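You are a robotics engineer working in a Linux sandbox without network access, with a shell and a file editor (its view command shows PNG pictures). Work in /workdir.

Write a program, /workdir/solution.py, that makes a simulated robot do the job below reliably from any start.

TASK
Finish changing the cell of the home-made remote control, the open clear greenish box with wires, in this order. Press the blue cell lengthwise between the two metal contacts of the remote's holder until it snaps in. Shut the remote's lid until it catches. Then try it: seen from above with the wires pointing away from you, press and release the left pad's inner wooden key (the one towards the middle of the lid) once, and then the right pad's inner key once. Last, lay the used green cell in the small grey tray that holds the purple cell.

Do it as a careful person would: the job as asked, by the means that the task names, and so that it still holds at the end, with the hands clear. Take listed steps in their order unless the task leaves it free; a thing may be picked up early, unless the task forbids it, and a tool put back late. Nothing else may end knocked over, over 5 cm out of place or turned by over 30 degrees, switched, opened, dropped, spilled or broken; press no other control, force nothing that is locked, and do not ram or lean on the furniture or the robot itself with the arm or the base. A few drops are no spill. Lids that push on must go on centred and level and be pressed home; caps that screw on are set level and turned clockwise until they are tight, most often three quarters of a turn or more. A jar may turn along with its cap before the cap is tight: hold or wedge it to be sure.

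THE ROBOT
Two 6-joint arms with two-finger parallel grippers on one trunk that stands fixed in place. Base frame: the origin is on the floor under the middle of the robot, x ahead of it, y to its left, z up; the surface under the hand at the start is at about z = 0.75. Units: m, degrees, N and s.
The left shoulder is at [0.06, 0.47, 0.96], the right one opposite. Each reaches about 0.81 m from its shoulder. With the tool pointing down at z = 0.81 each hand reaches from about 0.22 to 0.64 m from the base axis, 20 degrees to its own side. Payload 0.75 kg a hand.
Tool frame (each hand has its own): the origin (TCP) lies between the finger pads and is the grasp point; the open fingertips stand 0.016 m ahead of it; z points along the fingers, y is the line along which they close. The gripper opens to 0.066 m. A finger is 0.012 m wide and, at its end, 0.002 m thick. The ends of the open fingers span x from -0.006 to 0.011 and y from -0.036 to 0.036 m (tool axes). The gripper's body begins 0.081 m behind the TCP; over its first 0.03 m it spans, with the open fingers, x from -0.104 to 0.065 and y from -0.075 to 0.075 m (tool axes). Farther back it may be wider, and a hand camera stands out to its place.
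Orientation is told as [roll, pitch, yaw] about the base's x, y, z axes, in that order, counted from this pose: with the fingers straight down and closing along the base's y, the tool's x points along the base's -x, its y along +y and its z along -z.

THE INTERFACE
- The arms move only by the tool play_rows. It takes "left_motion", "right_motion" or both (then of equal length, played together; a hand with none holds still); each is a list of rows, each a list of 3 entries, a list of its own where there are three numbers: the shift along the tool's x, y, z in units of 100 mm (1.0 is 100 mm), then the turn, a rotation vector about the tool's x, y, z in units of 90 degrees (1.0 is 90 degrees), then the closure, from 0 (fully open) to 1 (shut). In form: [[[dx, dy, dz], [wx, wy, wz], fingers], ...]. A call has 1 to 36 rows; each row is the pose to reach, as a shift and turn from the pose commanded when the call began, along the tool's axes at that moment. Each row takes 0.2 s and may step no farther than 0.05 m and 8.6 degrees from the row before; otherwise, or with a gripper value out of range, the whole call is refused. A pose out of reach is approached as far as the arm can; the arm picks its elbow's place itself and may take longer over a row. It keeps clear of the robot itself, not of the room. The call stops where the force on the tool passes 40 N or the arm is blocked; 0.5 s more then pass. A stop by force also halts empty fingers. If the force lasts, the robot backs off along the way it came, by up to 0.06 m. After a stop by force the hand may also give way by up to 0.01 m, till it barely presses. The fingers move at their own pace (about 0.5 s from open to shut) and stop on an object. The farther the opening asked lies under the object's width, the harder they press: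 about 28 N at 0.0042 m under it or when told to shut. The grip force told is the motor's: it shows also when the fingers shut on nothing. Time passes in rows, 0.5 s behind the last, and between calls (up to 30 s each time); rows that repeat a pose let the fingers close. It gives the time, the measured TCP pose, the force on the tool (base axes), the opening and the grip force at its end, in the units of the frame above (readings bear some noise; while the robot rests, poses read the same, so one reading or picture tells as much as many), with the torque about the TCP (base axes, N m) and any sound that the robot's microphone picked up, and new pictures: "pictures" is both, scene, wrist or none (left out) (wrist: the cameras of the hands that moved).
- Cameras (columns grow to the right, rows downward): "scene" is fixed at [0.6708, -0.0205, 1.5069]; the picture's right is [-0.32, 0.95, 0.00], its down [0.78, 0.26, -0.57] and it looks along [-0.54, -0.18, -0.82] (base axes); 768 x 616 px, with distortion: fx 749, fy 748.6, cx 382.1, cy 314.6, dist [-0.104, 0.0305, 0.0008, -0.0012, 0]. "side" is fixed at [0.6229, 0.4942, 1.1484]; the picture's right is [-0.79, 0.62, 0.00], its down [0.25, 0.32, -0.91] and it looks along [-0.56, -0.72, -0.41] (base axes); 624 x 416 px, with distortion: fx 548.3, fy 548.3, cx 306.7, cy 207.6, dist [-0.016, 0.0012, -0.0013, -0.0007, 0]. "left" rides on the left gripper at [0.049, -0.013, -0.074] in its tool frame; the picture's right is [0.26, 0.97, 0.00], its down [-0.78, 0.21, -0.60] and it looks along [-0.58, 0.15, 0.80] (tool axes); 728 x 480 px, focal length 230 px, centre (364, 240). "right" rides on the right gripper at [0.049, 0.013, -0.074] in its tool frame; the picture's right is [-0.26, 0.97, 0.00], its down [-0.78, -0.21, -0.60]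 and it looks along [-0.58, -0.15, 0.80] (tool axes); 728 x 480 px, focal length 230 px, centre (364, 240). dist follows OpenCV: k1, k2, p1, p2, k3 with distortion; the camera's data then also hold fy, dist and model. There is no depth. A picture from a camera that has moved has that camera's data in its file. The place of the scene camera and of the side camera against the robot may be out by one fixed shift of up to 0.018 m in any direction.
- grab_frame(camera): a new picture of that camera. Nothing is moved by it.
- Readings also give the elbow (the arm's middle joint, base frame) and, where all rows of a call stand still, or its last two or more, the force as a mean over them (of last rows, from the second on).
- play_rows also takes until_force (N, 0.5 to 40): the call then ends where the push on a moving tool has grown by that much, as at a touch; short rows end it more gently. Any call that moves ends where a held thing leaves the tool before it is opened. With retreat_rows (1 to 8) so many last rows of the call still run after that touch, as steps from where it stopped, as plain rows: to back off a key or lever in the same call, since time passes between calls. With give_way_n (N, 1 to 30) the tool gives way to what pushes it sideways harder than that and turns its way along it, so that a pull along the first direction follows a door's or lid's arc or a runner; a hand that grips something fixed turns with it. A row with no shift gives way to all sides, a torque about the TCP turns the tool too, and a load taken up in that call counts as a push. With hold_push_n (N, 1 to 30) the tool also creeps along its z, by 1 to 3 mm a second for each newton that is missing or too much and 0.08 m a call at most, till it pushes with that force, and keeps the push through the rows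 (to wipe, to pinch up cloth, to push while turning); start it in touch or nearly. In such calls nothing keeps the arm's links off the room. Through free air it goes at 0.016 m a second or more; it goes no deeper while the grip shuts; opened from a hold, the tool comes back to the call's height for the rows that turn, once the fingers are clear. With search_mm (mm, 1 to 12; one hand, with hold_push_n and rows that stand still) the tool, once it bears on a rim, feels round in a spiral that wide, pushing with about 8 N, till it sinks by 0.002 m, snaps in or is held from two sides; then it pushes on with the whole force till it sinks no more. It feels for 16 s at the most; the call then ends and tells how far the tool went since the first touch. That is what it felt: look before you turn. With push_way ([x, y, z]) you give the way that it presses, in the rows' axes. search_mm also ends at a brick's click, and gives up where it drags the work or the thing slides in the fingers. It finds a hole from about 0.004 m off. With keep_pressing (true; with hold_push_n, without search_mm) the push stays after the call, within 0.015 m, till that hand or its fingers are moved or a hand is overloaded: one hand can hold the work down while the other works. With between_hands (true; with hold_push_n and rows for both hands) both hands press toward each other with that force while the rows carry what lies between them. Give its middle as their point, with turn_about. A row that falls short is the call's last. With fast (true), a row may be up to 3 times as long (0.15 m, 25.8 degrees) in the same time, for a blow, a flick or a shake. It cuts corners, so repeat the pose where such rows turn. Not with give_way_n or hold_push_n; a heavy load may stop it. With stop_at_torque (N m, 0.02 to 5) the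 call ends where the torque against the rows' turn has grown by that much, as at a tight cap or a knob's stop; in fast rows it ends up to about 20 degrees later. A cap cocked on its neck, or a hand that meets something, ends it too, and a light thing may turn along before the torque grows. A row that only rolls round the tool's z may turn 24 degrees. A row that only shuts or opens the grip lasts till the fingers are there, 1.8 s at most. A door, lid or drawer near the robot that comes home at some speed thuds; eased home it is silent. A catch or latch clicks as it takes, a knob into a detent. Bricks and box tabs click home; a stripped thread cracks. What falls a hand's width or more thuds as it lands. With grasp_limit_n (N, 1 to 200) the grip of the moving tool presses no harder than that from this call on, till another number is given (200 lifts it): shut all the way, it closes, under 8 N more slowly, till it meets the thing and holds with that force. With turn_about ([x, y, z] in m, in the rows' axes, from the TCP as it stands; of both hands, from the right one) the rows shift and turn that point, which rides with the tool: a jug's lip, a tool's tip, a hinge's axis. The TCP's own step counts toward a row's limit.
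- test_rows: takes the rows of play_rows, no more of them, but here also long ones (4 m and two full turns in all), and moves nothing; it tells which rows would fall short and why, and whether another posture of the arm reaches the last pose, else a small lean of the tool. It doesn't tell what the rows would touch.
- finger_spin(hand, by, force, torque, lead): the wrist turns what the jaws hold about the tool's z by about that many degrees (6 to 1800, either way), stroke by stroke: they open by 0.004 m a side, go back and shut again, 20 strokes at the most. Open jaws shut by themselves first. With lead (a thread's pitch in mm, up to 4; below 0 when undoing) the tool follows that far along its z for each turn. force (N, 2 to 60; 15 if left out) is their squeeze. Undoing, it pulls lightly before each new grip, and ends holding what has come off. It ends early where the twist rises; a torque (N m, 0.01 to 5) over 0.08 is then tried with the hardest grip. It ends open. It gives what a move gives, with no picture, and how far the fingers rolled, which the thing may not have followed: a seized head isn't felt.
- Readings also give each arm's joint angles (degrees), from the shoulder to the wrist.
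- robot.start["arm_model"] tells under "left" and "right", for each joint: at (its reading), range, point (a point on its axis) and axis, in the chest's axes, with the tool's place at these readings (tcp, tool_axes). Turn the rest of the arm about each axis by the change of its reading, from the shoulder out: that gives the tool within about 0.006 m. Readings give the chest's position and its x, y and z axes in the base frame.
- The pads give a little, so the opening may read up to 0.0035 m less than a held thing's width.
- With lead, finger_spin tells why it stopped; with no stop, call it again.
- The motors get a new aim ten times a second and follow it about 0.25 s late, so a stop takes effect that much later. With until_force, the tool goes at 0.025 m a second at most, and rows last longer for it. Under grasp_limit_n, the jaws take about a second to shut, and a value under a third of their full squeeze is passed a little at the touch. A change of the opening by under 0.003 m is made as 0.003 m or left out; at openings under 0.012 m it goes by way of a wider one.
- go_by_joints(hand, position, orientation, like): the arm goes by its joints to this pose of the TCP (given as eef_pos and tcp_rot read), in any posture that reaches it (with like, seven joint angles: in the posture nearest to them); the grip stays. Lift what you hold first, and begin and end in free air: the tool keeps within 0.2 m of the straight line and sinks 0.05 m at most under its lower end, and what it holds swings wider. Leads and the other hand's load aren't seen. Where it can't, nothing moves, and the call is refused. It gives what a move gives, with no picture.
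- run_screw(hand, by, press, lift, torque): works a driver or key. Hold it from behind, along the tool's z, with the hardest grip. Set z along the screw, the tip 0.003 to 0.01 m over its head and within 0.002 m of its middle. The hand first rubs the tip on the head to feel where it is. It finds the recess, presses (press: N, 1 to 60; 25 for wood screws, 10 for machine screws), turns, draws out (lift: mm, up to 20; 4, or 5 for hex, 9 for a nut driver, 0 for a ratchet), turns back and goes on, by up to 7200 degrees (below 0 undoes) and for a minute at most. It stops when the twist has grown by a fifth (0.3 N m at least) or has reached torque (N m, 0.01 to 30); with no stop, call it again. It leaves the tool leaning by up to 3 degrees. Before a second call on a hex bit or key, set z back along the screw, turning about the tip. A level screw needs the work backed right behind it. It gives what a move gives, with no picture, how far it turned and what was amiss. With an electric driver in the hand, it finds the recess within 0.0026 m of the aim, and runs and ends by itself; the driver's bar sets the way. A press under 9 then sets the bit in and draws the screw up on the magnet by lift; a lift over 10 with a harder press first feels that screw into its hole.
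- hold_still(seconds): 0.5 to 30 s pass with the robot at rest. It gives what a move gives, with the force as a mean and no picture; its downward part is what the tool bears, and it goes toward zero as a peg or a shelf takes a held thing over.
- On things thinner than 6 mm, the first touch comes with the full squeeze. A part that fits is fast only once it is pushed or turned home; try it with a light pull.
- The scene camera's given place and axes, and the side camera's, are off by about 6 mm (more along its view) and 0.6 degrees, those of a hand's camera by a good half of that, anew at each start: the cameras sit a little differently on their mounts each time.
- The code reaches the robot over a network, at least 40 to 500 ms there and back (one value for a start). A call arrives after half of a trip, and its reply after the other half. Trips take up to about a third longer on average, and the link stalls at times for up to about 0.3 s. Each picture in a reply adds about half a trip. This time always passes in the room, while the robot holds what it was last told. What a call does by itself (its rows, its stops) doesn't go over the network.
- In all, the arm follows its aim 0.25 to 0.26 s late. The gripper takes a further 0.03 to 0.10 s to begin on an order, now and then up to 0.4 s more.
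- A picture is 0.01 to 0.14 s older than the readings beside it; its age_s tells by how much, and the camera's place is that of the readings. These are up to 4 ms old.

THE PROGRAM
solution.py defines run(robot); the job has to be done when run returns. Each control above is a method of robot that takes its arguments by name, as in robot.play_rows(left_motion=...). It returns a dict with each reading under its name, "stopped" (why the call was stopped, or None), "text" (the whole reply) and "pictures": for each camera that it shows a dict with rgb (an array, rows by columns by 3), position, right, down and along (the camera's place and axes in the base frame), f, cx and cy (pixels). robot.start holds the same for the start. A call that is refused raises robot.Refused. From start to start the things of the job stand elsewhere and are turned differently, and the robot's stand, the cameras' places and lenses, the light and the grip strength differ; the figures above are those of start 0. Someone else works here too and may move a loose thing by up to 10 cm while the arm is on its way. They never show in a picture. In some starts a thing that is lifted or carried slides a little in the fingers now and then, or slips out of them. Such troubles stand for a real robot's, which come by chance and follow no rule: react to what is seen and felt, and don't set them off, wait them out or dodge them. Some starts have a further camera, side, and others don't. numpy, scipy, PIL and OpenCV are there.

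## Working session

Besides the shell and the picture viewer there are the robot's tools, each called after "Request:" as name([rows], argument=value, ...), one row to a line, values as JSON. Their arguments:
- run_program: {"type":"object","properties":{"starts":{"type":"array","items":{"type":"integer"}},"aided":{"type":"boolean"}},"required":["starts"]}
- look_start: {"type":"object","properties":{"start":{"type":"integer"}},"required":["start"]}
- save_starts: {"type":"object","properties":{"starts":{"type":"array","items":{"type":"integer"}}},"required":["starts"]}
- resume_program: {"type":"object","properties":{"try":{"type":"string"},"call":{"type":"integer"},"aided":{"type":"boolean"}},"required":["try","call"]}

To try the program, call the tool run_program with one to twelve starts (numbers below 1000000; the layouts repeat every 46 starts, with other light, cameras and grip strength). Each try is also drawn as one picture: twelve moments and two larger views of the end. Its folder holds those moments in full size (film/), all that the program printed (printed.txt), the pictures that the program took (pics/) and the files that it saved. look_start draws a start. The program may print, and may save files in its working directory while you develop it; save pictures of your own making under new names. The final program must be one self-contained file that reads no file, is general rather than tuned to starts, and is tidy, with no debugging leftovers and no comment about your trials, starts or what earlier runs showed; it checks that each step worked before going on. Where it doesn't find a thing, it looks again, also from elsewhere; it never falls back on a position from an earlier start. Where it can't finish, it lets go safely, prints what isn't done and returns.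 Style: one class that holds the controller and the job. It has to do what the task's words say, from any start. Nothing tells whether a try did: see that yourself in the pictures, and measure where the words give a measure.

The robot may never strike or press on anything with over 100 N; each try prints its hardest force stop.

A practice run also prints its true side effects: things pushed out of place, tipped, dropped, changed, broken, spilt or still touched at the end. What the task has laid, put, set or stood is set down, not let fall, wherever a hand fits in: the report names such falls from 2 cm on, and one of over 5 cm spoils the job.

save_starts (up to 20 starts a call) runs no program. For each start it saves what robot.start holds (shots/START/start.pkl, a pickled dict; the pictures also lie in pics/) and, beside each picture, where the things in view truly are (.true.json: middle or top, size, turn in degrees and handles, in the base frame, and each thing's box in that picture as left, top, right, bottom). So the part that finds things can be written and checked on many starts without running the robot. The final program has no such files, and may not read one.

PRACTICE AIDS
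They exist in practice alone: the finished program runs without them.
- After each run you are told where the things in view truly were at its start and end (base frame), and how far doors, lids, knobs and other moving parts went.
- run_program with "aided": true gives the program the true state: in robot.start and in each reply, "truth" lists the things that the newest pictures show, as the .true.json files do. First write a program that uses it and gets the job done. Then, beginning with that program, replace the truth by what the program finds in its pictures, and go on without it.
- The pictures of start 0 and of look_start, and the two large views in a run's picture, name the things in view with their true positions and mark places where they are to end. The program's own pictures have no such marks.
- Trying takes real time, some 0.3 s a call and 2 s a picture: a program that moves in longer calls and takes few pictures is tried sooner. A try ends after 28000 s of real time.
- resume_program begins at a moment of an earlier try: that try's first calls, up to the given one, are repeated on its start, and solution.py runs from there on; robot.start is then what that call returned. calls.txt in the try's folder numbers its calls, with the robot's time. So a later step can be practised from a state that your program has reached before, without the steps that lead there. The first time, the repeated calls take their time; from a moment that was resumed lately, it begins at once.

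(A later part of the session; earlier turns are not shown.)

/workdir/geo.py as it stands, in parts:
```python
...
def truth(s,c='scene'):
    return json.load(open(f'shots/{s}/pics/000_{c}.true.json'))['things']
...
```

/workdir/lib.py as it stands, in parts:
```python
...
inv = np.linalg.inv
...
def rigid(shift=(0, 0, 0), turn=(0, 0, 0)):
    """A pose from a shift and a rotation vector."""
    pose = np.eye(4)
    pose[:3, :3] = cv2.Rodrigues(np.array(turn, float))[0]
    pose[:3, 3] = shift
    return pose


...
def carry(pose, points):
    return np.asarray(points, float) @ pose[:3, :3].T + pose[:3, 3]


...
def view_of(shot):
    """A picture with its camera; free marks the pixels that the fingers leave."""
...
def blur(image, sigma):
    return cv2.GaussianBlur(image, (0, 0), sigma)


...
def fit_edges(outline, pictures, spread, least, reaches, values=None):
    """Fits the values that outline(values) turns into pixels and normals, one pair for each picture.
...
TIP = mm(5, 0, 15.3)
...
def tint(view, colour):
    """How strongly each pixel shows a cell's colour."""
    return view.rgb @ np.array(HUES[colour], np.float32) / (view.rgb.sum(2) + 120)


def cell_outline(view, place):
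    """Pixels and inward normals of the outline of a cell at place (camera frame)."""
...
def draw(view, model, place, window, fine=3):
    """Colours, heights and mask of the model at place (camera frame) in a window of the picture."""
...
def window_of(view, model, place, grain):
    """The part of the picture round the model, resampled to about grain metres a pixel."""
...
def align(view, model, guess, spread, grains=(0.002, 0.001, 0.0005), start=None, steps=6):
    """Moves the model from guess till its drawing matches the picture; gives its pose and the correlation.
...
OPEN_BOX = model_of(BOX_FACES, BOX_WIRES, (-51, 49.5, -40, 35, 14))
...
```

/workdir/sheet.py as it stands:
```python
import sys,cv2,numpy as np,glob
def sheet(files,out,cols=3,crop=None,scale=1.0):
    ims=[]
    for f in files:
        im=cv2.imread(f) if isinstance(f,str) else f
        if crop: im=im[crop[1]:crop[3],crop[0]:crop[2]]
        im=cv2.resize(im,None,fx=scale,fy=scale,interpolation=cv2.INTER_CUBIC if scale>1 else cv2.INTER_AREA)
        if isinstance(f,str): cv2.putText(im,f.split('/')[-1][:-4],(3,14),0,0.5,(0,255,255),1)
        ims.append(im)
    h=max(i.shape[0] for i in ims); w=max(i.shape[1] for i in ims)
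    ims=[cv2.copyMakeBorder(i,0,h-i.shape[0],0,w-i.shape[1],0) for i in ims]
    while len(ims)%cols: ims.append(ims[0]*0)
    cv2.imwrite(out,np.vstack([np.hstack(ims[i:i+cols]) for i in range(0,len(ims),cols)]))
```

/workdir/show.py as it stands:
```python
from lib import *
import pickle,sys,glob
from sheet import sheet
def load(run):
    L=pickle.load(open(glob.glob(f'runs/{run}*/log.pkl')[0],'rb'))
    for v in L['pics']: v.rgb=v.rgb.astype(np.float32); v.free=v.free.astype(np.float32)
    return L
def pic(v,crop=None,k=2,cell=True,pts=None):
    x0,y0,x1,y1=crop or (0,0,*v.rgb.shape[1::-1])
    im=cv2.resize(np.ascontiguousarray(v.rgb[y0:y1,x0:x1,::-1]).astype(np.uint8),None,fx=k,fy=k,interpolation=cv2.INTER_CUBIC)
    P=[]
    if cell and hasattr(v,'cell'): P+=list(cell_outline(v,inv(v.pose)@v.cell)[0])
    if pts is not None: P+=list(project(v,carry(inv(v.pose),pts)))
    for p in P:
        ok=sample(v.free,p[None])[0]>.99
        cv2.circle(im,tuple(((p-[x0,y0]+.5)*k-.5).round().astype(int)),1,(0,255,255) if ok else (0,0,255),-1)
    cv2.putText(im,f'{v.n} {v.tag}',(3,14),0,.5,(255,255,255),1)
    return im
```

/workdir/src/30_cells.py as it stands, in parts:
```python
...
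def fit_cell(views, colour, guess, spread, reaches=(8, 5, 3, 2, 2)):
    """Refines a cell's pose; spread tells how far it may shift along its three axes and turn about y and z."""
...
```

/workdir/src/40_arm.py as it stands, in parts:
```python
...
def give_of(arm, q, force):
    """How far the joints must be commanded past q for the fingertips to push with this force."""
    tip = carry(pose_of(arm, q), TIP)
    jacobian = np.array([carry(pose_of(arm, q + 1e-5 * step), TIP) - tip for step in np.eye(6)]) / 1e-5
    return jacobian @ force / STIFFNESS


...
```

Request:
run_program(starts=[8,26,10], aided=true)

```text
start 8: the program ran to its end; ended at 176 s after 132 calls; force stops 0; side effects: none; picture: runs/007_start8/film.png
truly, at the start (base frame, m): remote control middle [0.373, -0.103, 0.76], turned -18.0 degrees; remote control lid middle [0.354, -0.161, 0.792], turned to 120.2 degrees (shut 0.0, open 125.0); left pad inner key middle [0.334, -0.163, 0.795], slid to -0.0 (shut 0.0, open 0.002); right pad inner key middle [0.373, -0.176, 0.797], slid to -0.0 (shut 0.0, open 0.002); lithium cell middle [0.28, -0.049, 0.757], turned -52.0 degrees; cell tray top [0.34, 0.05, 0.753], turned -90.0 degrees; right pad forward key middle [0.383, -0.187, 0.809], slid to -0.0 (shut 0.0, open 0.002); spare motor middle [0.385, -0.46, 0.758], turned -30.0 degrees; right pad outer key middle [0.396, -0.184, 0.796], slid to -0.0 (shut 0.0, open 0.002); lithium cell middle [0.364, 0.05, 0.761], turned -89.0 degrees; left pad forward key middle [0.319, -0.166, 0.808], slid to -0.0 (shut 0.0, open 0.002); cell tray middle [0.34, 0.05, 0.757], turned -90.0 degrees; right pad reverse key middle [0.386, -0.174, 0.785], slid to -0.0 (shut 0.0, open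 0.002); solder coil middle [0.44, -0.49, 0.754], turned -90.0 degrees; lithium cell middle [0.3, -0.22, 0.757], turned -90.0 degrees; far small motor middle [0.414, -0.02, 0.758], turned 160.0 degrees
truly, at the end (base frame, m): remote control middle [0.384, -0.067, 0.76], turned -19.0 degrees; remote control lid middle [0.383, -0.068, 0.77], turned to -0.0 degrees (shut 0.0, open 125.0); left pad inner key middle [0.368, -0.056, 0.775], slid to -0.0 (shut 0.0, open 0.002); right pad inner key middle [0.407, -0.068, 0.775], slid to -0.0 (shut 0.0, open 0.002); lithium cell middle [0.28, -0.049, 0.757], turned -52.0 degrees; cell tray top [0.34, 0.05, 0.753], turned -90.0 degrees; left pad forward key middle [0.361, -0.038, 0.775], slid to -0.0 (shut 0.0, open 0.002); left pad reverse key middle [0.351, -0.063, 0.775], slid to -0.0 (shut 0.0, open 0.002); right pad forward key middle [0.424, -0.059, 0.775], slid to -0.0 (shut 0.0, open 0.002); right pad reverse key middle [0.414, -0.085, 0.775], slid to -0.0 (shut 0.0, open 0.002); left pad outer key middle [0.343, -0.045, 0.775], slid to -0.0 (shut 0.0, open 0.002); right pad outer key middle [0.431, -0.076, 0.775], slid to -0.0 (shut 0.0, open 0.002); lithium cell middle [0.377, -0.087, 0.759], turned -21.0 degrees; far small motor flag middle [0.42, -0.016, 0.758], turned to 82826.0 degrees (shut 0.0, open 360.0); far small motor middle [0.422, -0.012, 0.758], turned 155.0 degrees; far gear motor flag middle [0.449, -0.036, 0.755], turned to -0.0 degrees (shut 0.0, open 360.0)
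truly, parts that move: remote control lid turns from 0 (shut) to 125 (open) degrees: 120.2 at the start, -0 to 121.5 on the way, -0 at the end; left pad inner key slides from 0 (shut) to 2 (open) mm: -0 at the start, -0 to 1.5 on the way, -0 at the end; right pad inner key slides from 0 (shut) to 2 (open) mm: -0 at the start, -0 to 1.5 on the way, -0 at the end; right pad forward key slides from 0 (shut) to 2 (open) mm: -0 at the start, -0 to -0 on the way, -0 at the end; right pad outer key slides from 0 (shut) to 2 (open) mm: -0 at the start, -0 to -0 on the way, -0 at the end; left pad forward key slides from 0 (shut) to 2 (open) mm: -0 at the start, -0 to -0 on the way, -0 at the end; right pad reverse key slides from 0 (shut) to 2 (open) mm: -0 at the start, -0 to -0 on the way, -0 at the end; left pad outer key slides from 0 (shut) to 2 (open) mm: -0 at the start, -0 to -0 on the way, -0 at the end

start 26: the program ran to its end; ended at 216 s after 144 calls; force stops 0; side effects: none; picture: runs/007_start26/film.png
truly, at the start (base frame, m): remote control middle [0.43, -0.091, 0.76], turned -75.0 degrees; remote control lid middle [0.371, -0.106, 0.792], turned to 120.2 degrees (shut 0.0, open 125.0); left pad inner key middle [0.359, -0.091, 0.795], slid to -0.0 (shut 0.0, open 0.002); right pad inner key middle [0.368, -0.131, 0.797], slid to -0.0 (shut 0.0, open 0.002); lithium cell middle [0.303, 0.047, 0.757], turned 63.0 degrees; cell tray top [0.39, 0.1, 0.753], turned -90.0 degrees; right pad forward key middle [0.365, -0.145, 0.809], slid to -0.0 (shut 0.0, open 0.002); lithium cell middle [0.414, 0.1, 0.761], turned -89.0 degrees; cell tray middle [0.39, 0.1, 0.757], turned -90.0 degrees; right pad outer key middle [0.375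, -0.154, 0.796], slid to -0.0 (shut 0.0, open 0.002); right pad reverse key middle [0.378, -0.14, 0.785], slid to -0.0 (shut 0.0, open 0.002); left pad outer key middle [0.351, -0.064, 0.797], slid to -0.0 (shut 0.0, open 0.002); left pad forward key middle [0.348, -0.08, 0.808], slid to -0.0 (shut 0.0, open 0.002); lithium cell middle [0.35, -0.17, 0.757], turned -90.0 degrees; left pad reverse key middle [0.361, -0.076, 0.785], slid to -0.0 (shut 0.0, open 0.002); craft stick middle [0.49, 0.185, 0.751], turned -87.0 degrees
truly, at the end (base frame, m): remote control middle [0.709, -0.002, 0.77], turned -80.0 degrees; remote control lid middle [0.647, -0.006, 0.802], turned to 120.0 degrees (shut 0.0, open 125.0); left pad inner key middle [0.636, 0.011, 0.801], slid to -0.0 (shut 0.0, open 0.002); right pad inner key middle [0.643, -0.028, 0.811], slid to -0.0 (shut 0.0, open 0.002); lithium cell middle [0.303, 0.047, 0.757], turned 63.0 degrees; cell tray top [0.39, 0.1, 0.753], turned -90.0 degrees; right pad outer key middle [0.647, -0.052, 0.816], slid to -0.0 (shut 0.0, open 0.002); right pad reverse key middle [0.652, -0.041, 0.802], slid to -0.0 (shut 0.0, open 0.002); right pad forward key middle [0.638, -0.039, 0.826], slid to -0.0 (shut 0.0, open 0.002); far gear motor flag middle [0.662, -0.061, 0.755], turned to 0.0 degrees (shut 0.0, open 360.0); green and black wire middle [0.673, -0.069, 0.759]; blue and red wire middle [0.674, -0.071, 0.759]; far gear motor middle [0.684, -0.066, 0.755], turned 77.0 degrees; left pad forward key middle [0.626, 0.025, 0.81], slid to -0.0 (shut 0.0, open 0.002); left pad reverse key middle [0.641, 0.023, 0.788], slid to -0.0 (shut 0.0, open 0.002); lithium cell middle [0.687, -0.007, 0.769], turned -79.0 degrees
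truly, parts that move: remote control lid turns from 0 (shut) to 125 (open) degrees: 120.2 at the start, 108.3 to 125 on the way, 120 at the end; left pad inner key slides from 0 (shut) to 2 (open) mm: -0 at the start, -0 to -0 on the way, -0 at the end; right pad inner key slides from 0 (shut) to 2 (open) mm: -0 at the start, -0 to -0 on the way, -0 at the end; right pad forward key slides from 0 (shut) to 2 (open) mm: -0 at the start, -0 to -0 on the way, -0 at the end; right pad outer key slides from 0 (shut) to 2 (open) mm: -0 at the start, -0 to -0 on the way, -0 at the end; right pad reverse key slides from 0 (shut) to 2 (open) mm: -0 at the start, -0 to -0 on the way, -0 at the end; left pad outer key slides from 0 (shut) to 2 (open) mm: -0 at the start, -0 to -0 on the way, -0 at the end; left pad forward key slides from 0 (shut) to 2 (open) mm: -0 at the start, -0 to -0 on the way, -0 at the end

start 10: the program ran to its end; ended at 202 s after 142 calls; force stops 0; side effects: none; picture: runs/007_start10/film.png
truly, at the start (base frame, m): remote control middle [0.385, -0.117, 0.76], turned -177.0 degrees; remote control lid middle [0.383, -0.056, 0.792], turned to 120.2 degrees (shut 0.0, open 125.0); left pad inner key middle [0.4, -0.047, 0.795], slid to -0.0 (shut 0.0, open 0.002); right pad inner key middle [0.36, -0.049, 0.797], slid to -0.0 (shut 0.0, open 0.002); lithium cell middle [0.244, 0.044, 0.757], turned -24.0 degrees; cell tray top [0.34, 0.1, 0.753], turned -90.0 degrees; right pad forward key middle [0.347, -0.042, 0.809], slid to -0.0 (shut 0.0, open 0.002); left pad forward key middle [0.413, -0.04, 0.808], slid to -0.0 (shut 0.0, open 0.002); right pad outer key middle [0.335, -0.05, 0.796], slid to -0.0 (shut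 0.0, open 0.002); lithium cell middle [0.364, 0.1, 0.761], turned -89.0 degrees; left pad outer key middle [0.428, -0.045, 0.797], slid to -0.0 (shut 0.0, open 0.002); cell tray middle [0.34, 0.1, 0.757], turned -90.0 degrees; right pad reverse key middle [0.348, -0.056, 0.785], slid to -0.0 (shut 0.0, open 0.002); left pad reverse key middle [0.414, -0.053, 0.785], slid to -0.0 (shut 0.0, open 0.002); far gear motor middle [0.358, -0.22, 0.755], turned -7.0 degrees; blue and red wire middle [0.341, -0.262, 0.753]
truly, at the end (base frame, m): remote control middle [0.386, -0.12, 0.76], turned -177.0 degrees; remote control lid middle [0.386, -0.118, 0.77], turned to -0.0 degrees (shut 0.0, open 125.0); left pad inner key middle [0.404, -0.124, 0.775], slid to -0.0 (shut 0.0, open 0.002); right pad inner key middle [0.364, -0.127, 0.775], slid to -0.0 (shut 0.0, open 0.002); lithium cell middle [0.244, 0.044, 0.757], turned -24.0 degrees; cell tray top [0.34, 0.1, 0.753], turned -90.0 degrees; right pad forward key middle [0.352, -0.142, 0.775], slid to -0.0 (shut 0.0, open 0.002); left pad forward key middle [0.418, -0.137, 0.775], slid to -0.0 (shut 0.0, open 0.002); right pad reverse key middle [0.352, -0.114, 0.775], slid to -0.0 (shut 0.0, open 0.002); right pad outer key middle [0.339, -0.128, 0.775], slid to -0.0 (shut 0.0, open 0.002); left pad reverse key middle [0.418, -0.111, 0.775], slid to -0.0 (shut 0.0, open 0.002); left pad outer key middle [0.432, -0.124, 0.775], slid to -0.0 (shut 0.0, open 0.002); lithium cell middle [0.385, -0.098, 0.759], turned -178.0 degrees; far gear motor flag middle [0.361, -0.197, 0.755], turned to -0.0 degrees (shut 0.0, open 360.0); far small motor flag middle [0.377, -0.205, 0.758], turned to 135560.2 degrees (shut 0.0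, open 360.0); far small motor middle [0.378, -0.21, 0.758], turned 1.0 degrees
truly, parts that move: remote control lid turns from 0 (shut) to 125 (open) degrees: 120.2 at the start, -0 to 121.4 on the way, -0 at the end; left pad inner key slides from 0 (shut) to 2 (open) mm: -0 at the start, -0 to 1.5 on the way, -0 at the end; right pad inner key slides from 0 (shut) to 2 (open) mm: -0 at the start, -0 to 1.5 on the way, -0 at the end; right pad forward key slides from 0 (shut) to 2 (open) mm: -0 at the start, -0 to -0 on the way, -0 at the end; left pad forward key slides from 0 (shut) to 2 (open) mm: -0 at the start, -0 to -0 on the way, -0 at the end; right pad outer key slides from 0 (shut) to 2 (open) mm: -0 at the start, -0 to -0 on the way, -0 at the end; left pad outer key slides from 0 (shut) to 2 (open) mm: -0 at the start, -0 to -0 on the way, -0 at the end; right pad reverse key slides from 0 (shut) to 2 (open) mm: -0 at the start, -0 to -0 on the way, -0 at the end
```

```bash
cd /workdir; for s in 8 10; do echo == $s; grep -v "^   move\|^remote\|^calib" runs/007_start$s/log.txt | sed 's/TRUTH //; s/  */ /g' | cut -c1-150 | tail -n +2; done
```

```text
== 8
cell 5 0.96 1.0 [ 3.8 -4.1 0.9] [ 0. -0.1 1.4]
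cell 6 1.0 1.0 [ 2.5 -1.8 -0.1] [-0. 0.2 1.3]
cell 7 0.93 1.0 [ 1.9 -0.8 0.4] [ 0. -1.1 1.4]
before grip 8 0.91 1.0 [-1.9 1.5 -3. ] [57.3 0.3 0. ]
grip 0.0126 29.1
held 9 0.78 0.5 [-1.5 0.1 -4.3] [57.3 0.1 1.6] 0.0126
held 10 0.87 0.5 [-1.7 0.1 -4.2] [57.3 0.1 1.6] 0.0126
over rc [0.373, -0.103, 0.76] -18.0 0 cell [ -2.1 -22.8 114. ] -19.0 16 lid 120.2
 z 0.024 cell in remote [ -1.1 -20.7 25.7]
over rc [0.373, -0.103, 0.76] -18.0 0 cell [ -0.5 -18. 28. ] -19.0 15 lid 120.3
 z 0.019 cell in remote [ -0.3 -22.7 19.9]
over rc [0.373, -0.103, 0.76] -18.0 0 cell [ 1.4 -20.6 23. ] -19.0 14 lid 120.3
 z 0.016 cell in remote [ -0.5 -22.3 16.7]
over rc [0.373, -0.103, 0.76] -18.0 0 cell [ 1.4 -20.6 20. ] -19.0 14 lid 120.4
 z 0.014 cell in remote [ -0.8 -22.3 14.3]
over rc [0.373, -0.103, 0.76] -18.0 0 cell [ 0.2 -19.9 18. ] -19.0 14 lid 120.5
held 18 0.85 0.5 [-2. -0.3 -2.9] [57.3 -0.1 -0.2] 0.0126
released rc [0.375, -0.1, 0.76] -18.0 0 cell [ -0.2 -22.1 15. ] -19.0 14 lid 120.9
press rc [0.375, -0.1, 0.76] -18.0 0 cell [ -0.2 -22.1 15. ] -19.0 14 lid 120.9
 F 0 [3.1, 3.7, 5.5] [-0. 1.9 1.9] [ 0.1 0.1 0.3 -0.1 -0.1 0.2] None 0.0052
press rc [0.375, -0.1, 0.76] -18.0 0 cell [ -0.2 -22.1 15. ] -19.0 14 lid 120.9
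 F 4 [-0.5, 0.2, 5.8] [-0.4 0.5 -1.2] [ 0.2 0. 0.2 -0.2 -0.1 0.2] None 0.0052
press rc [0.375, -0.1, 0.76] -18.0 0 cell [ -0.2 -22.1 15. ] -19.0 15 lid 120.9
 F 8 [3.1, 5.1, 6.0] [-0.4 -0. -3.4] [ 0.1 -0.2 0.2 -0.1 -0.3 0.1] None 0.0052
press rc [0.375, -0.1, 0.76] -18.0 0 cell [ -0.2 -22.1 13. ] -19.0 21 lid 121.0
 F 12 [-0.1, 0.8, 9.1] [-1. -1.6 -6.3] [ 0.1 -0.3 0.2 -0.2 -0.2 0.2] None 0.0052
press rc [0.374, -0.101, 0.76] -18.0 0 cell [ -0.5 -21.2 11. ] -19.0 30 lid 121.2
 F 16 [0.8, 1.9, 12.9] [-1.1 -1.6 -6.8] [ 0.1 -0.7 0.2 0. -0.4 -0.2] None 0.0052
press rc [0.374, -0.101, 0.759] -18.0 0 cell [ -0.5 -21.2 11. ] -19.0 31 lid 121.2
 !! 82.2 None {'heard': 'snap'}
 F 20 [-6.6, -8.5, 13.5] [-1.5 -2.4 -8.5] [ 0.1 -1. 0.2 -0.1 -0.4 0.2] snap 0.0056
press rc [0.374, -0.101, 0.759] -18.0 0 cell [ -0.2 -22.1 8. ] -19.0 33 lid 121.3
press rc [0.374, -0.101, 0.76] -18.0 0 cell [ -0.2 -22.1 9. ] -19.0 32 lid 121.5
lid rc [0.374, -0.101, 0.76] -18.0 0 cell [ -0.2 -22.1 9. ] -19.0 32 lid 121.5
lid rc [0.377, -0.087, 0.76] -19.0 0 cell [ 0.2 -22.1 9. ] -20.0 32 lid 118.9
lid rc [0.379, -0.08, 0.76] -19.0 0 cell [ 0.2 -22.1 9. ] -20.0 32 lid 111.4
lid rc [0.381, -0.073, 0.76] -19.0 0 cell [ 0.2 -22.1 9. ] -20.0 32 lid 103.5
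lid rc [0.381, -0.073, 0.76] -19.0 0 cell [ 0.2 -22.1 9. ] -20.0 33 lid 89.0
lid rc [0.381, -0.073, 0.76] -19.0 0 cell [ 0.2 -22.1 9. ] -20.0 33 lid 73.8
lid rc [0.381, -0.073, 0.76] -19.0 0 cell [ 0.2 -22.1 9. ] -20.0 33 lid 57.0
lid rc [0.381, -0.073, 0.76] -19.0 0 cell [ 0.2 -22.1 9. ] -20.0 33 lid 36.2
lid rc [0.381, -0.072, 0.76] -19.0 0 cell [ 0.5 -23.1 9. ] -20.0 33 lid 13.8
lid rc [0.381, -0.073, 0.76] -19.0 0 cell [ -0.1 -21.2 9. ] -20.0 33 lid 3.2
 !! 115.9 None {'heard': 'click'}
 F 0 [-4.4, -7.2, 6.0] [ 1.1 -2. 0.8] [-0.1 -0.1 1. -0.2 -0.2 0.2] click 0.0
lid rc [0.382, -0.072, 0.76] -19.0 0 cell [ 0.2 -22.1 9. ] -20.0 33 lid -0.0
shut rc [0.382, -0.072, 0.76] -19.0 0 cell [ -1.1 -21.5 9. ] -20.0 33 lid -0.0
shut rc [0.382, -0.072, 0.76] -19.0 0 cell [ -1.1 -21.5 9. ] -20.0 33 lid -0.0
shut rc [0.382, -0.072, 0.76] -19.0 0 cell [ -1.1 -21.5 9. ] -20.0 33 lid -0.0
shut rc [0.382, -0.072, 0.76] -19.0 0 cell [ -1.1 -21.5 9. ] -20.0 33 lid -0.0
 key 29 [-16.9 5.3 28.2] [-3.4, -4.3, 4.3] None {'left pad inner': 0.0002}
 !! 132.6 None {'heard': 'click, click'}
 key 27 [-16.7 5.9 26.5] [1.5, 2.5, 5.5] click, click {'left pad inner': 0.0015}
 key 25 [-16.6 6.2 26.4] [-0.2, -0.8, 8.8] None {'left pad inner': 0.0015}
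 key 23 [-16.4 7.2 26.3] [-4.4, -4.5, 10.4] None {'left pad inner': 0.0015}
 key 21 [-16.1 7.8 26.3] [-1.0, -2.4, 10.3] None {'left pad inner': 0.0015}
 key 19 [-15.9 8.5 26.3] [0.0, 0.4, 13.2] None {'left pad inner': 0.0015}
left rc [0.384, -0.069, 0.76] -19.0 0 cell [ 0.2 -22.1 9. ] -21.0 33 lid -0.0
 key 29 [21.5 6. 29.6] [-4.8, -6.9, 5.1] None {'near small motor ': 316266.0}
 key 27 [20.7 5.5 26.6] [-8.7, -9.4, 4.1] None {'right pad inner': 0.0002, 'near small motor ': 316266.0}
 !! 151.4 None {'heard': 'click, click'}
 key 25 [20.8 5.5 25.1] [-14.5, -18.4, 5.8] click, click {'right pad inner': 0.0015, 'near small motor ': 316266.0, 'far small motor ': 7045.1}
 key 23 [21. 6.1 25.2] [-5.9, -7.7, 7.3] None {'right pad inner': 0.0015, 'near small motor ': 316266.0, 'far small motor ': 7215.9}
 key 21 [21.5 7.1 25. ] [-2.0, -2.8, 9.7] None {'right pad inner': 0.0015, 'near small motor ': 316266.0, 'far small motor ': 7217.6}
 key 19 [21.7 7.8 24.9] [-1.6, -1.6, 11.4] None {'right pad inner': 0.0015, 'near small motor ': 316266.0, 'far small motor ': 43113.8}
 !! 159.7 None {'heard': 'click, click'}
right rc [0.384, -0.067, 0.76] -19.0 0 cell [ -0.1 -21.2 9. ] -21.0 33 lid -0.0
== 10
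cell 5 0.93 1.0 [ 1.5 -9.9 2.5] [ 0. 0.3 -2.5]
cell 6 0.91 1.0 [ 1.6 -7.4 -0.6] [-0. -1.2 -1.9]
cell 7 0.96 1.0 [ 1.6 -6.6 -0. ] [-0. -2.4 -2. ]
before grip 8 0.91 1.0 [-1.9 1.4 -1.9] [57.3 0.2 -1. ]
grip 0.0126 32.9
held 9 0.89 0.61 [-1.5 0. -3.4] [57.3 0.3 -0.8] 0.0126
held 10 0.89 0.61 [-1.8 -0.2 -2.7] [57.3 0. -0.5] 0.0126
over rc [0.385, -0.117, 0.76] -177.0 0 cell [ -0.3 -25. 117. ] -175.0 12 lid 120.2
 z 0.024 cell in remote [ 0.3 -20.1 22.3]
over rc [0.385, -0.117, 0.76] -177.0 0 cell [ 0.1 -18. 25. ] -178.0 12 lid 120.3
 z 0.019 cell in remote [ -0.1 -20.1 17.3]
over rc [0.385, -0.117, 0.76] -177.0 0 cell [ 0. -19. 20.] -178.0 12 lid 120.4
 z 0.016 cell in remote [ -0.6 -22.9 16.3]
over rc [0.385, -0.117, 0.76] -177.0 0 cell [ -1.1 -21. 19. ] -177.0 11 lid 120.4
 z 0.014 cell in remote [ -0.3 -21.6 13.3]
over rc [0.386, -0.117, 0.76] -177.0 0 cell [ -0.1 -21. 17. ] -178.0 11 lid 120.5
held 18 0.86 0.61 [-2.2 -0.3 -1.3] [57.3 -0.2 -0.9] 0.0126
released rc [0.385, -0.119, 0.76] -177.0 0 cell [ -0.1 -21. 15. ] -178.0 11 lid 120.8
press rc [0.385, -0.119, 0.76] -177.0 0 cell [ -0.1 -21. 15. ] -178.0 11 lid 120.8
 F 0 [-6.9, -8.1, 5.0] [ 1. 2. -0.5] [-0. 0.2 0.7 -0.1 0.1 0.4] None 0.0
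press rc [0.385, -0.119, 0.76] -177.0 0 cell [ -0.1 -21. 15. ] -178.0 11 lid 120.8
 F 4 [-4.6, -7.2, 5.7] [ 0.6 1.4 -2.1] [-0. -0.1 0.7 -0. -0.3 0.1] None 0.0
press rc [0.385, -0.119, 0.76] -177.0 0 cell [ -0.2 -22. 14. ] -178.0 5 lid 120.9
 F 8 [0.1, -2.3, 8.0] [ 1. 2. -4.5] [-0. -0.3 0.6 -0.1 -0.4 0.2] None 0.0
press rc [0.385, -0.119, 0.76] -177.0 0 cell [ -0.2 -22. 12. ] -179.0 5 lid 120.9
 F 12 [-5.4, -5.9, 8.9] [ 1.1 2.4 -6.1] [-0.1 -0.5 0.4 -0.1 -0.2 0.1] None 0.0
press rc [0.385, -0.119, 0.76] -177.0 0 cell [ -0.2 -22. 11. ] -179.0 9 lid 121.0
 F 16 [3.5, 1.9, 12.1] [ 1.3 2.8 -7.3] [-0.1 -0.9 0.4 -0.1 -0.4 0.1] None 0.0
press rc [0.385, -0.119, 0.76] -177.0 0 cell [ 0.8 -22.1 9. ] -178.0 13 lid 121.1
 F 20 [-2.6, -4.7, 13.3] [ 1.2 3.4 -9.4] [-0.2 -1. 0.4 -0.1 -0.5 0.1] None 0.0
press rc [0.384, -0.118, 0.759] -177.0 0 cell [ -0.2 -22. 8. ] -178.0 30 lid 121.1
 F 24 [-6.6, -9.7, 12.8] [ 1.4 4.5 -11.6] [-0.2 -1.1 0. -0.1 -0.1 0.1] None 0.0
press rc [0.384, -0.116, 0.759] -177.0 0 cell [ -0.2 -22. 9. ] -178.0 33 lid 121.2
 F 28 [-3.3, -6.4, 17.9] [ 1.5 4.4 -11.6] [-0.2 -1.5 -0.1 -0. -0. 0.1] None 0.0
press rc [0.384, -0.115, 0.759] -177.0 0 cell [ -0.1 -21. 8. ] -178.0 33 lid 121.3
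 F 32 [-0.6, -2.1, 22.5] [ 1.5 4.3 -11.7] [-0.2 -1.9 -0.2 -0. -0. -0. ] None 0.0
press rc [0.384, -0.115, 0.759] -177.0 0 cell [ -0.1 -21. 8. ] -178.0 33 lid 121.3
press rc [0.384, -0.115, 0.76] -177.0 0 cell [ -0.1 -21. 9. ] -178.0 33 lid 121.4
lid rc [0.384, -0.115, 0.76] -177.0 0 cell [ -0.1 -21. 9. ] -178.0 33 lid 121.4
lid rc [0.384, -0.123, 0.76] -177.0 0 cell [ -0.2 -22. 9. ] -178.0 33 lid 110.3
lid rc [0.384, -0.124, 0.76] -177.0 0 cell [ -0.2 -22. 9. ] -178.0 33 lid 98.6
lid rc [0.384, -0.124, 0.76] -177.0 0 cell [ -0.2 -22. 9. ] -178.0 33 lid 84.3
lid rc [0.384, -0.124, 0.76] -177.0 0 cell [ -0.2 -22. 9. ] -178.0 33 lid 72.3
lid rc [0.384, -0.124, 0.76] -177.0 0 cell [ -0.2 -22. 9. ] -178.0 33 lid 57.5
lid rc [0.384, -0.124, 0.76] -177.0 0 cell [ -0.2 -22. 9. ] -178.0 33 lid 42.5
lid rc [0.384, -0.124, 0.76] -177.0 0 cell [ -0.2 -22. 9. ] -178.0 33 lid 24.7
lid rc [0.384, -0.124, 0.76] -177.0 0 cell [ -0.2 -22. 9. ] -178.0 33 lid 18.1
lid rc [0.384, -0.122, 0.76] -177.0 0 cell [ -0. -20. 9.] -178.0 33 lid 5.8
 F 0 [-9.7, -9.7, 4.6] [0.9 2.9 0.2] [-0.2 0. 0.8 -0.1 0.1 -0.1] None 0.0
lid rc [0.384, -0.122, 0.76] -177.0 0 cell [ -0.2 -22. 9. ] -178.0 34 lid 2.3
 !! 130.8 None {'heard': 'click'}
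 F 3 [-9.8, -9.9, 2.9] [ 0.8 2.8 -2. ] [-0.2 0.1 0.6 -0.1 0.1 -0. ] click 0.0
lid rc [0.384, -0.122, 0.76] -177.0 0 cell [ -0.2 -22. 9. ] -178.0 34 lid -0.0
shut rc [0.384, -0.122, 0.76] -177.0 0 cell [ -0.2 -22. 9. ] -178.0 34 lid -0.0
shut rc [0.384, -0.122, 0.76] -177.0 0 cell [ -0.2 -22. 9. ] -178.0 34 lid -0.0
shut rc [0.384, -0.122, 0.76] -177.0 0 cell [ -0.2 -22. 9. ] -178.0 34 lid -0.0
shut rc [0.384, -0.122, 0.76] -177.0 0 cell [ -0.2 -22. 9. ] -178.0 34 lid -0.0
 key 29 [-16.5 5.9 29.4] [1.5, 2.6, 5.5] None {}
 key 27 [-17.2 5.5 28.4] [-1.3, -0.7, 5.6] None {}
 key 25 [-17.4 5.1 27.6] [-0.6, -1.6, 5.3] None {}
 key 23 [-17.3 4.9 25.4] [-2.4, -3.2, 6.4] None {'left pad inner': 0.0009}
 key 21 [-17.3 4.8 24.7] [-3.6, -3.6, 7.6] None {'left pad inner': 0.0015}
 key 19 [-17.8 4.3 24.6] [-5.4, -4.3, 10.9] None {'left pad inner': 0.0015}
left rc [0.384, -0.121, 0.76] -177.0 0 cell [ -0.2 -22. 9. ] -178.0 34 lid -0.0
 key 29 [19.9 6.8 29.9] [0.6, 2.8, 5.4] None {}
 key 27 [20.9 7.5 27.3] [-10.0, -11.3, 2.2] None {}
 key 25 [20.6 7.8 26.1] [-6.4, -7.9, 4.3] None {}
 key 23 [20.8 7.5 25. ] [-5.7, -5.6, 6.1] None {'right pad inner': 0.0004}
 !! 172.3 None {'heard': 'click, click'}
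 key 21 [20.4 7.4 24. ] [-4.7, -6.0, 7.1] click, click {'right pad inner': 0.0015, 'far small motor ': 29575.4}
 key 19 [19.2 6.4 23.9] [-3.6, -4.1, 11.1] None {'right pad inner': 0.0015, 'far small motor ': 95182.3}
right rc [0.386, -0.12, 0.76] -177.0 0 cell [ -0.2 -22. 9. ] -178.0 34 lid -0.0
```

```bash
cd /workdir
grep -v "^   move\|^remote\|^calib" runs/007_start26/log.txt | sed 's/TRUTH //; s/  */ /g' | cut -c1-130 | sed -n '18,50p'
python - <<'E'
from show import *
ims=[]
for r in ('007_start8','007_start10','007_start26'):
    P=load(r)['pics']; ims+=[pic([v for v in P if v.tag=='released'][0],(260,80,480,260)),pic([v for v in P if v.tag=='lid'][7],(150,0,590,360),1),pic([v for v in P if v.tag=='shut'][2],(220,20,513,260),1.5)]
sheet(ims,'v/a.png',3)
E
```

```text
held 18 0.71 0.46 [-4.2 -0.1 -3. ] [57.3 -0.2 0.2] 0.0126
released rc [0.432, -0.084, 0.76] -84.0 0 cell [ 0.7 -22.2 15. ] -83.0 4 lid 125.0
press rc [0.432, -0.084, 0.76] -84.0 0 cell [ 0.7 -22.2 15. ] -83.0 4 lid 125.0
 F 0 [-14.3, -16.2, 5.1] [ 1.8 -0.2 -1.3] [-0.2 0.5 0.3 0.2 0.4 -0.3] None 0.0055
press rc [0.432, -0.084, 0.76] -84.0 0 cell [ -0.2 -21.1 14. ] -83.0 8 lid 125.0
 F 4 [4.1, 4.1, 6.6] [ 1.2 0.5 -2.2] [-0.1 0.1 0.2 -0. 0. -0. ] None 0.0056
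press rc [0.433, -0.083, 0.76] -84.0 0 cell [ 0.7 -22.2 13. ] -83.0 8 lid 125.0
 !! 76.6 None {'heard': 'snap'}
 F 8 [-0.5, -1.4, 5.8] [ 1.1 0.2 -5.8] [-0.1 -0.1 0.2 -0.1 -0.2 -0.1] snap 0.0055
press rc [0.433, -0.083, 0.76] -84.0 0 cell [ 0.7 -22.2 9. ] -83.0 9 lid 125.0
press rc [0.433, -0.083, 0.76] -84.0 0 cell [ 0.7 -22.2 9. ] -83.0 9 lid 125.0
lid rc [0.433, -0.083, 0.76] -84.0 0 cell [ 0.7 -22.2 9. ] -83.0 9 lid 125.0
lid rc [0.45, -0.08, 0.76] -84.0 0 cell [ -0.3 -22.1 9. ] -84.0 9 lid 120.7
lid rc [0.456, -0.079, 0.76] -84.0 0 cell [ 0.7 -22.2 9. ] -84.0 10 lid 113.7
lid rc [0.467, -0.077, 0.76] -84.0 0 cell [ 0.7 -22.2 9. ] -84.0 10 lid 108.3
lid rc [0.488, -0.076, 0.76] -84.0 0 cell [ -0.3 -22.1 9. ] -84.0 10 lid 113.6
lid rc [0.513, -0.072, 0.76] -85.0 0 cell [ 0.1 -22.1 9. ] -84.0 10 lid 124.2
lid rc [0.535, -0.07, 0.764] -84.0 8 cell [ -0.2 -21.1 11. ] -84.0 18 lid 125.0
lid rc [0.551, -0.068, 0.768] -84.0 14 cell [ -0.1 -20.1 12. ] -84.0 24 lid 125.0
lid rc [0.625, -0.061, 0.774] -67.0 25 cell [ 0.3 -19.7 14. ] -67.0 35 lid 125.0
lid rc [0.628, -0.061, 0.776] -67.0 29 cell [ -0.8 -22.5 14. ] -67.0 35 lid 125.0
 F 0 [4.1, 3.6, 5.0] [ 34.8 -58.9 -6.2] [-0. -5.9 12.9 0. -6.5 0.2] None 0.0
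lid rc [0.63, -0.06, 0.777] -68.0 30 cell [ -0.3 -24.7 14. ] -67.0 35 lid 125.0
 !! 118.1 None {'right hand out of reach, approached as far as the arm can': 'row 1 (row 1: joint 2 at its end (1 is at the should
 F 3 [2.8, 2.0, 3.9] [ 34.6 -59. -7. ] [ 0. -6.1 12.5 0.1 -6.3 0.2] None 0.0
lid rc [0.63, -0.06, 0.777] -68.0 30 cell [ -0.3 -24.7 14. ] -67.0 35 lid 125.0
 F 6 [5.5, 4.1, 4.1] [ 35. -60. -11.] [ 0. -7.3 14.8 0.1 -7.9 0.2] None 0.0
lid rc [0.63, -0.06, 0.778] -68.0 33 cell [ -0.3 -24.7 14. ] -67.0 35 lid 125.0
 F 9 [-0.1, 0.1, 4.1] [ 35.3 -61.1 -15.5] [ 0.1 -6.8 13.9 0. -7.3 0.2] None 0.0
lid rc [0.629, -0.061, 0.779] -68.0 35 cell [ -0.8 -23.4 14. ] -67.0 35 lid 125.0
 F 12 [-5.1, -4.6, 2.7] [ 36.3 -63.6 -22.4] [ 0.1 -7.7 16. 0.1 -8.6 0.4] None 0.0
lid rc [0.627, -0.061, 0.781] -67.0 40 cell [ -0.5 -21.5 14. ] -67.0 35 lid 125.0
 F 15 [-22.4, -17.7, 5.3] [ 37.1 -65.2 -25.1] [ 0.1 -7.9 16. 0. -8.4 0.6] None 0.0
```

View /workdir/v/a.png

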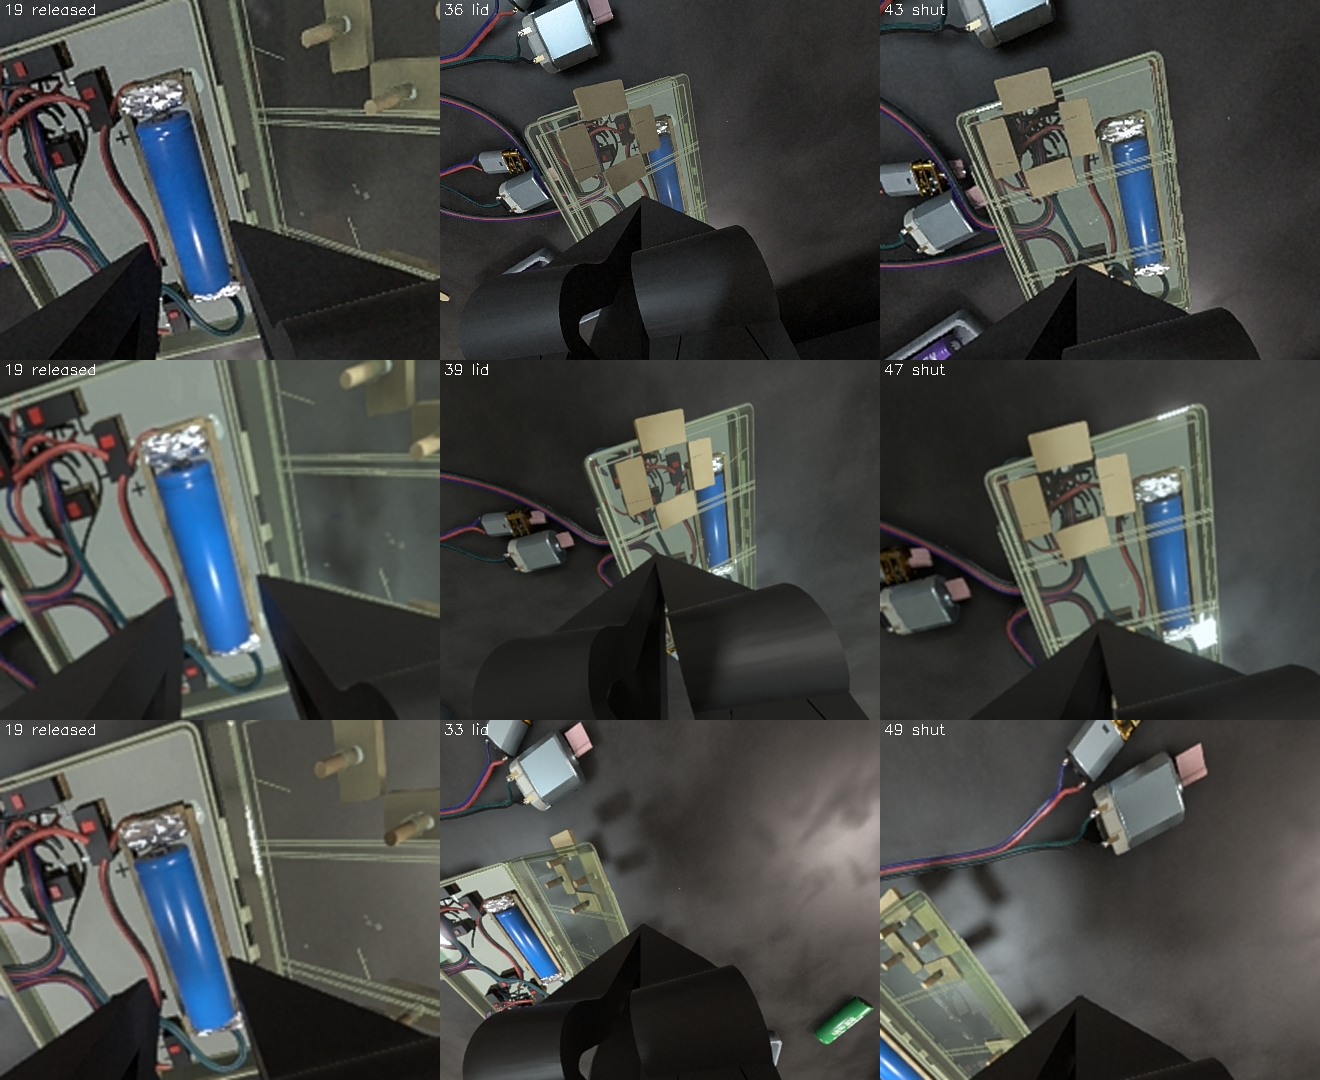

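```bash
cd /workdir
cat > t3.py <<'E'
from show import *
np.set_printoptions(precision=1,suppress=True,linewidth=200)
def pair(v,M,T,w=760):
    win=window_of(v,M,inv(v.pose)@T,0.0002); rgb,h,m=draw(v,M,inv(v.pose)@T,win)
    im=np.hstack([win.rgb,blur(rgb,0.6)*(0.5+0.5*win.free[...,None])])[...,::-1].clip(0,255).astype(np.uint8)
    return cv2.resize(im,None,fx=w/im.shape[1],fy=w/im.shape[1],interpolation=cv2.INTER_CUBIC)
if __name__=='__main__':
  for r in ('006','007_start8','007_start10','007_start26'):
    for v in load(r)['pics']:
        if hasattr(v,'remote') and v.tag in('released','press'):
            t=v.truth; W=rigid([*t['remote control']['centre'][:2],.75],[0,0,np.radians(t['remote control']['yaw'])]); c=carry(inv(W),t['blue']['centre'])
            if carry(inv(v.remote)@v.tool,TIP)[2]<0.03: continue
            C,sh,vis=fit_cell([v],'blue',v.remote@rigid(c),[.003,.003,.005,.1,.05]); D=inv(v.remote)@C
            print(r[-7:],v.n,c*1e3,D[:3,3]*1e3,D[:3,0]*57.3,round(sh,2),round(vis,2),'cam',(inv(v.remote)@v.pose)[:3,3]*1e3)
  old=pickle.load(open('runs/005_start19/log.pkl','rb')); f=[e for e in old if e['tag']=='rc']
  import geo; rc=[t for t in geo.truth(19) if t['name']=='remote control'][0]; W=rigid([*rc['centre'][:2],.75],[0,0,np.radians(rc['yaw'])])
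  ims=[]
  for i in (8,):
    v=view_of(f[i]['shot']); T,s=max((align(v,OPEN_BOX,W,[.02]*3+[.08]*3,(.004,.002,.001,.0005),W@rigid([dx,dy,0])) for dx,dy in((0,0),(.008,0),(-.008,0),(0,.008),(0,-.008))),key=lambda t:t[1]); print(s); ims.append(pair(v,OPEN_BOX,T,1500))
  sheet(ims,'v/a.png',1)
E
python t3.py
```

```text
006 34 [  0.2 -22.   15. ] [ -1.1 -21.8   7.1] [56.9  0.1  7. ] 0.93 0.83 cam [ 41.9 -34.3 136.8]
006 36 [  0.2 -22.   15. ] [ -0.8 -21.8  10.4] [57.2 -0.2  3.4] 0.96 0.59 cam [ 45.9 -34.4 124.7]
006 46 [ -0.5 -22.1   9. ] [ -1.2 -22.    4.5] [57.3  0.4  1.8] 1.0 1.0 cam [ 48.5 -31.6 188.1]
_start8 19 [ -0.2 -22.1  15. ] [ -2.2 -21.9   8.7] [57.3 -1.1  1. ] 0.93 1.0 cam [ 47.9 -42.2 133.7]
_start8 20 [ -0.2 -22.1  15. ] [ -0.6 -22.1  12.9] [57.3 -0.5 -1.8] 0.79 0.3 cam [ 66.  -36.7 131.5]
_start8 28 [ -0.2 -22.1   9. ] [ -0.8 -22.1   5.2] [57.3 -1.   0.3] 1.0 1.0 cam [ 47.3 -35.3 195.2]
start10 19 [ -0.1 -21.   15. ] [ -1.3 -22.1   9.6] [57.3 -0.3 -1. ] 0.98 1.0 cam [ 48.7 -34.2 130.1]
start10 20 [ -0.1 -21.   15. ] [ -1.  -21.9  11.7] [57.2 -0.6 -2.4] 0.81 0.35 cam [ 60.9 -32.7 126.2]
start10 31 [ -0.1 -21.    9. ] [ -0.7 -22.1   4.9] [57.3 -1.1  1.6] 0.98 1.0 cam [ 39.8 -27.5 193.1]
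start26 19 [  0.7 -22.2  15. ] [ -2.5 -21.8   8.3] [57.3  0.6 -0.7] 0.95 0.85 cam [ 49.2 -41.3 129.2]
start26 20 [  0.7 -22.2  15. ] [ -2.6 -22.1  10.5] [57.2  0.8 -3.9] 0.93 0.61 cam [ 51.9 -35.9 129. ]
start26 25 [  0.7 -22.2   9. ] [ -0.5 -21.9   5.5] [57.3  0.2 -0.7] 1.0 1.0 cam [ 42.9 -39.  192.3]
0.7180925607681274
```

View /workdir/v/a.png

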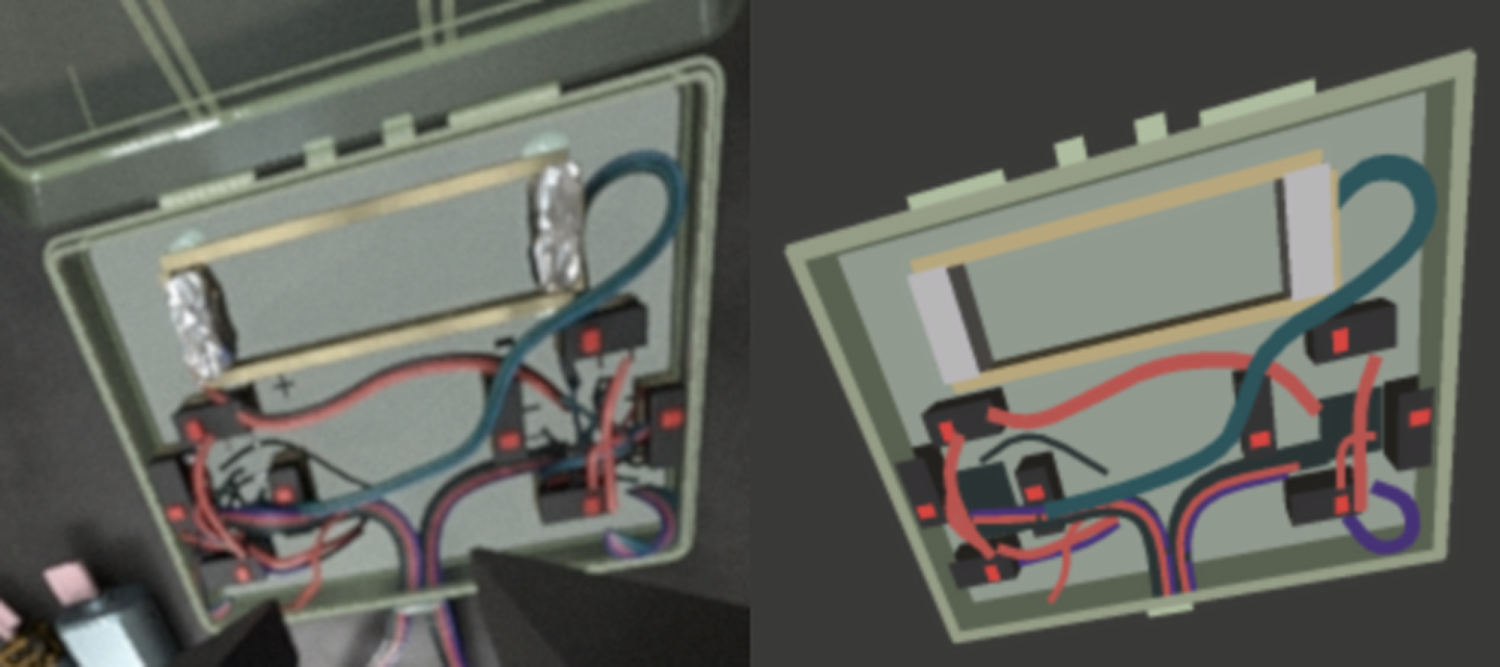

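```bash
cd /workdir; cat > t4.py <<'E'
from show import *
import lib
np.set_printoptions(precision=2,suppress=True,linewidth=200)
for r in ('006','007_start8','007_start10','007_start26'):
    for v in load(r)['pics']:
        if hasattr(v,'remote') and v.tag in('released','press'):
            t=v.truth; W=rigid([*t['remote control']['centre'][:2],.75],[0,0,np.radians(t['remote control']['yaw'])]); c=carry(inv(W),t['blue']['centre'])
            if carry(inv(v.remote)@v.tool,TIP)[2]<0.04 or r=='006' and v.n<40: continue
            G=v.remote@rigid([0,-.0221,c[2]])
            def outline(x):
                lib.CELL_LENGTH=.047+x[3]; lib.CELL_RADIUS=.007+x[4]
                return [cell_outline(v,inv(v.pose)@G@rigid([x[0],x[1],0],[0,0,x[2]]))]
            x,sh,vis=fit_edges(outline,[(blur(tint(v,'blue'),.7),v.free)],np.array([.005,.005,.05,.005,.002]),.012,(5,3,2,2))
            print(r[-7:],v.n,x*1e3+[0,0,0,47,7],round(sh,2),round(vis,2))
E
python t4.py
```

```text
006 46 [ 0.07 -0.19 12.63 47.84  6.48] 1.0 1.0
_start8 28 [  0.04  -0.35 -24.05  48.17   6.58] 1.0 1.0
start10 19 [ 0.79 -0.54 -7.49 47.13  6.54] 1.0 1.0
start10 31 [  0.25  -0.12 -24.11  47.89   6.55] 0.98 1.0
start26 25 [ 0.23 -0.16  1.57 47.93  6.72] 1.0 1.0
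```

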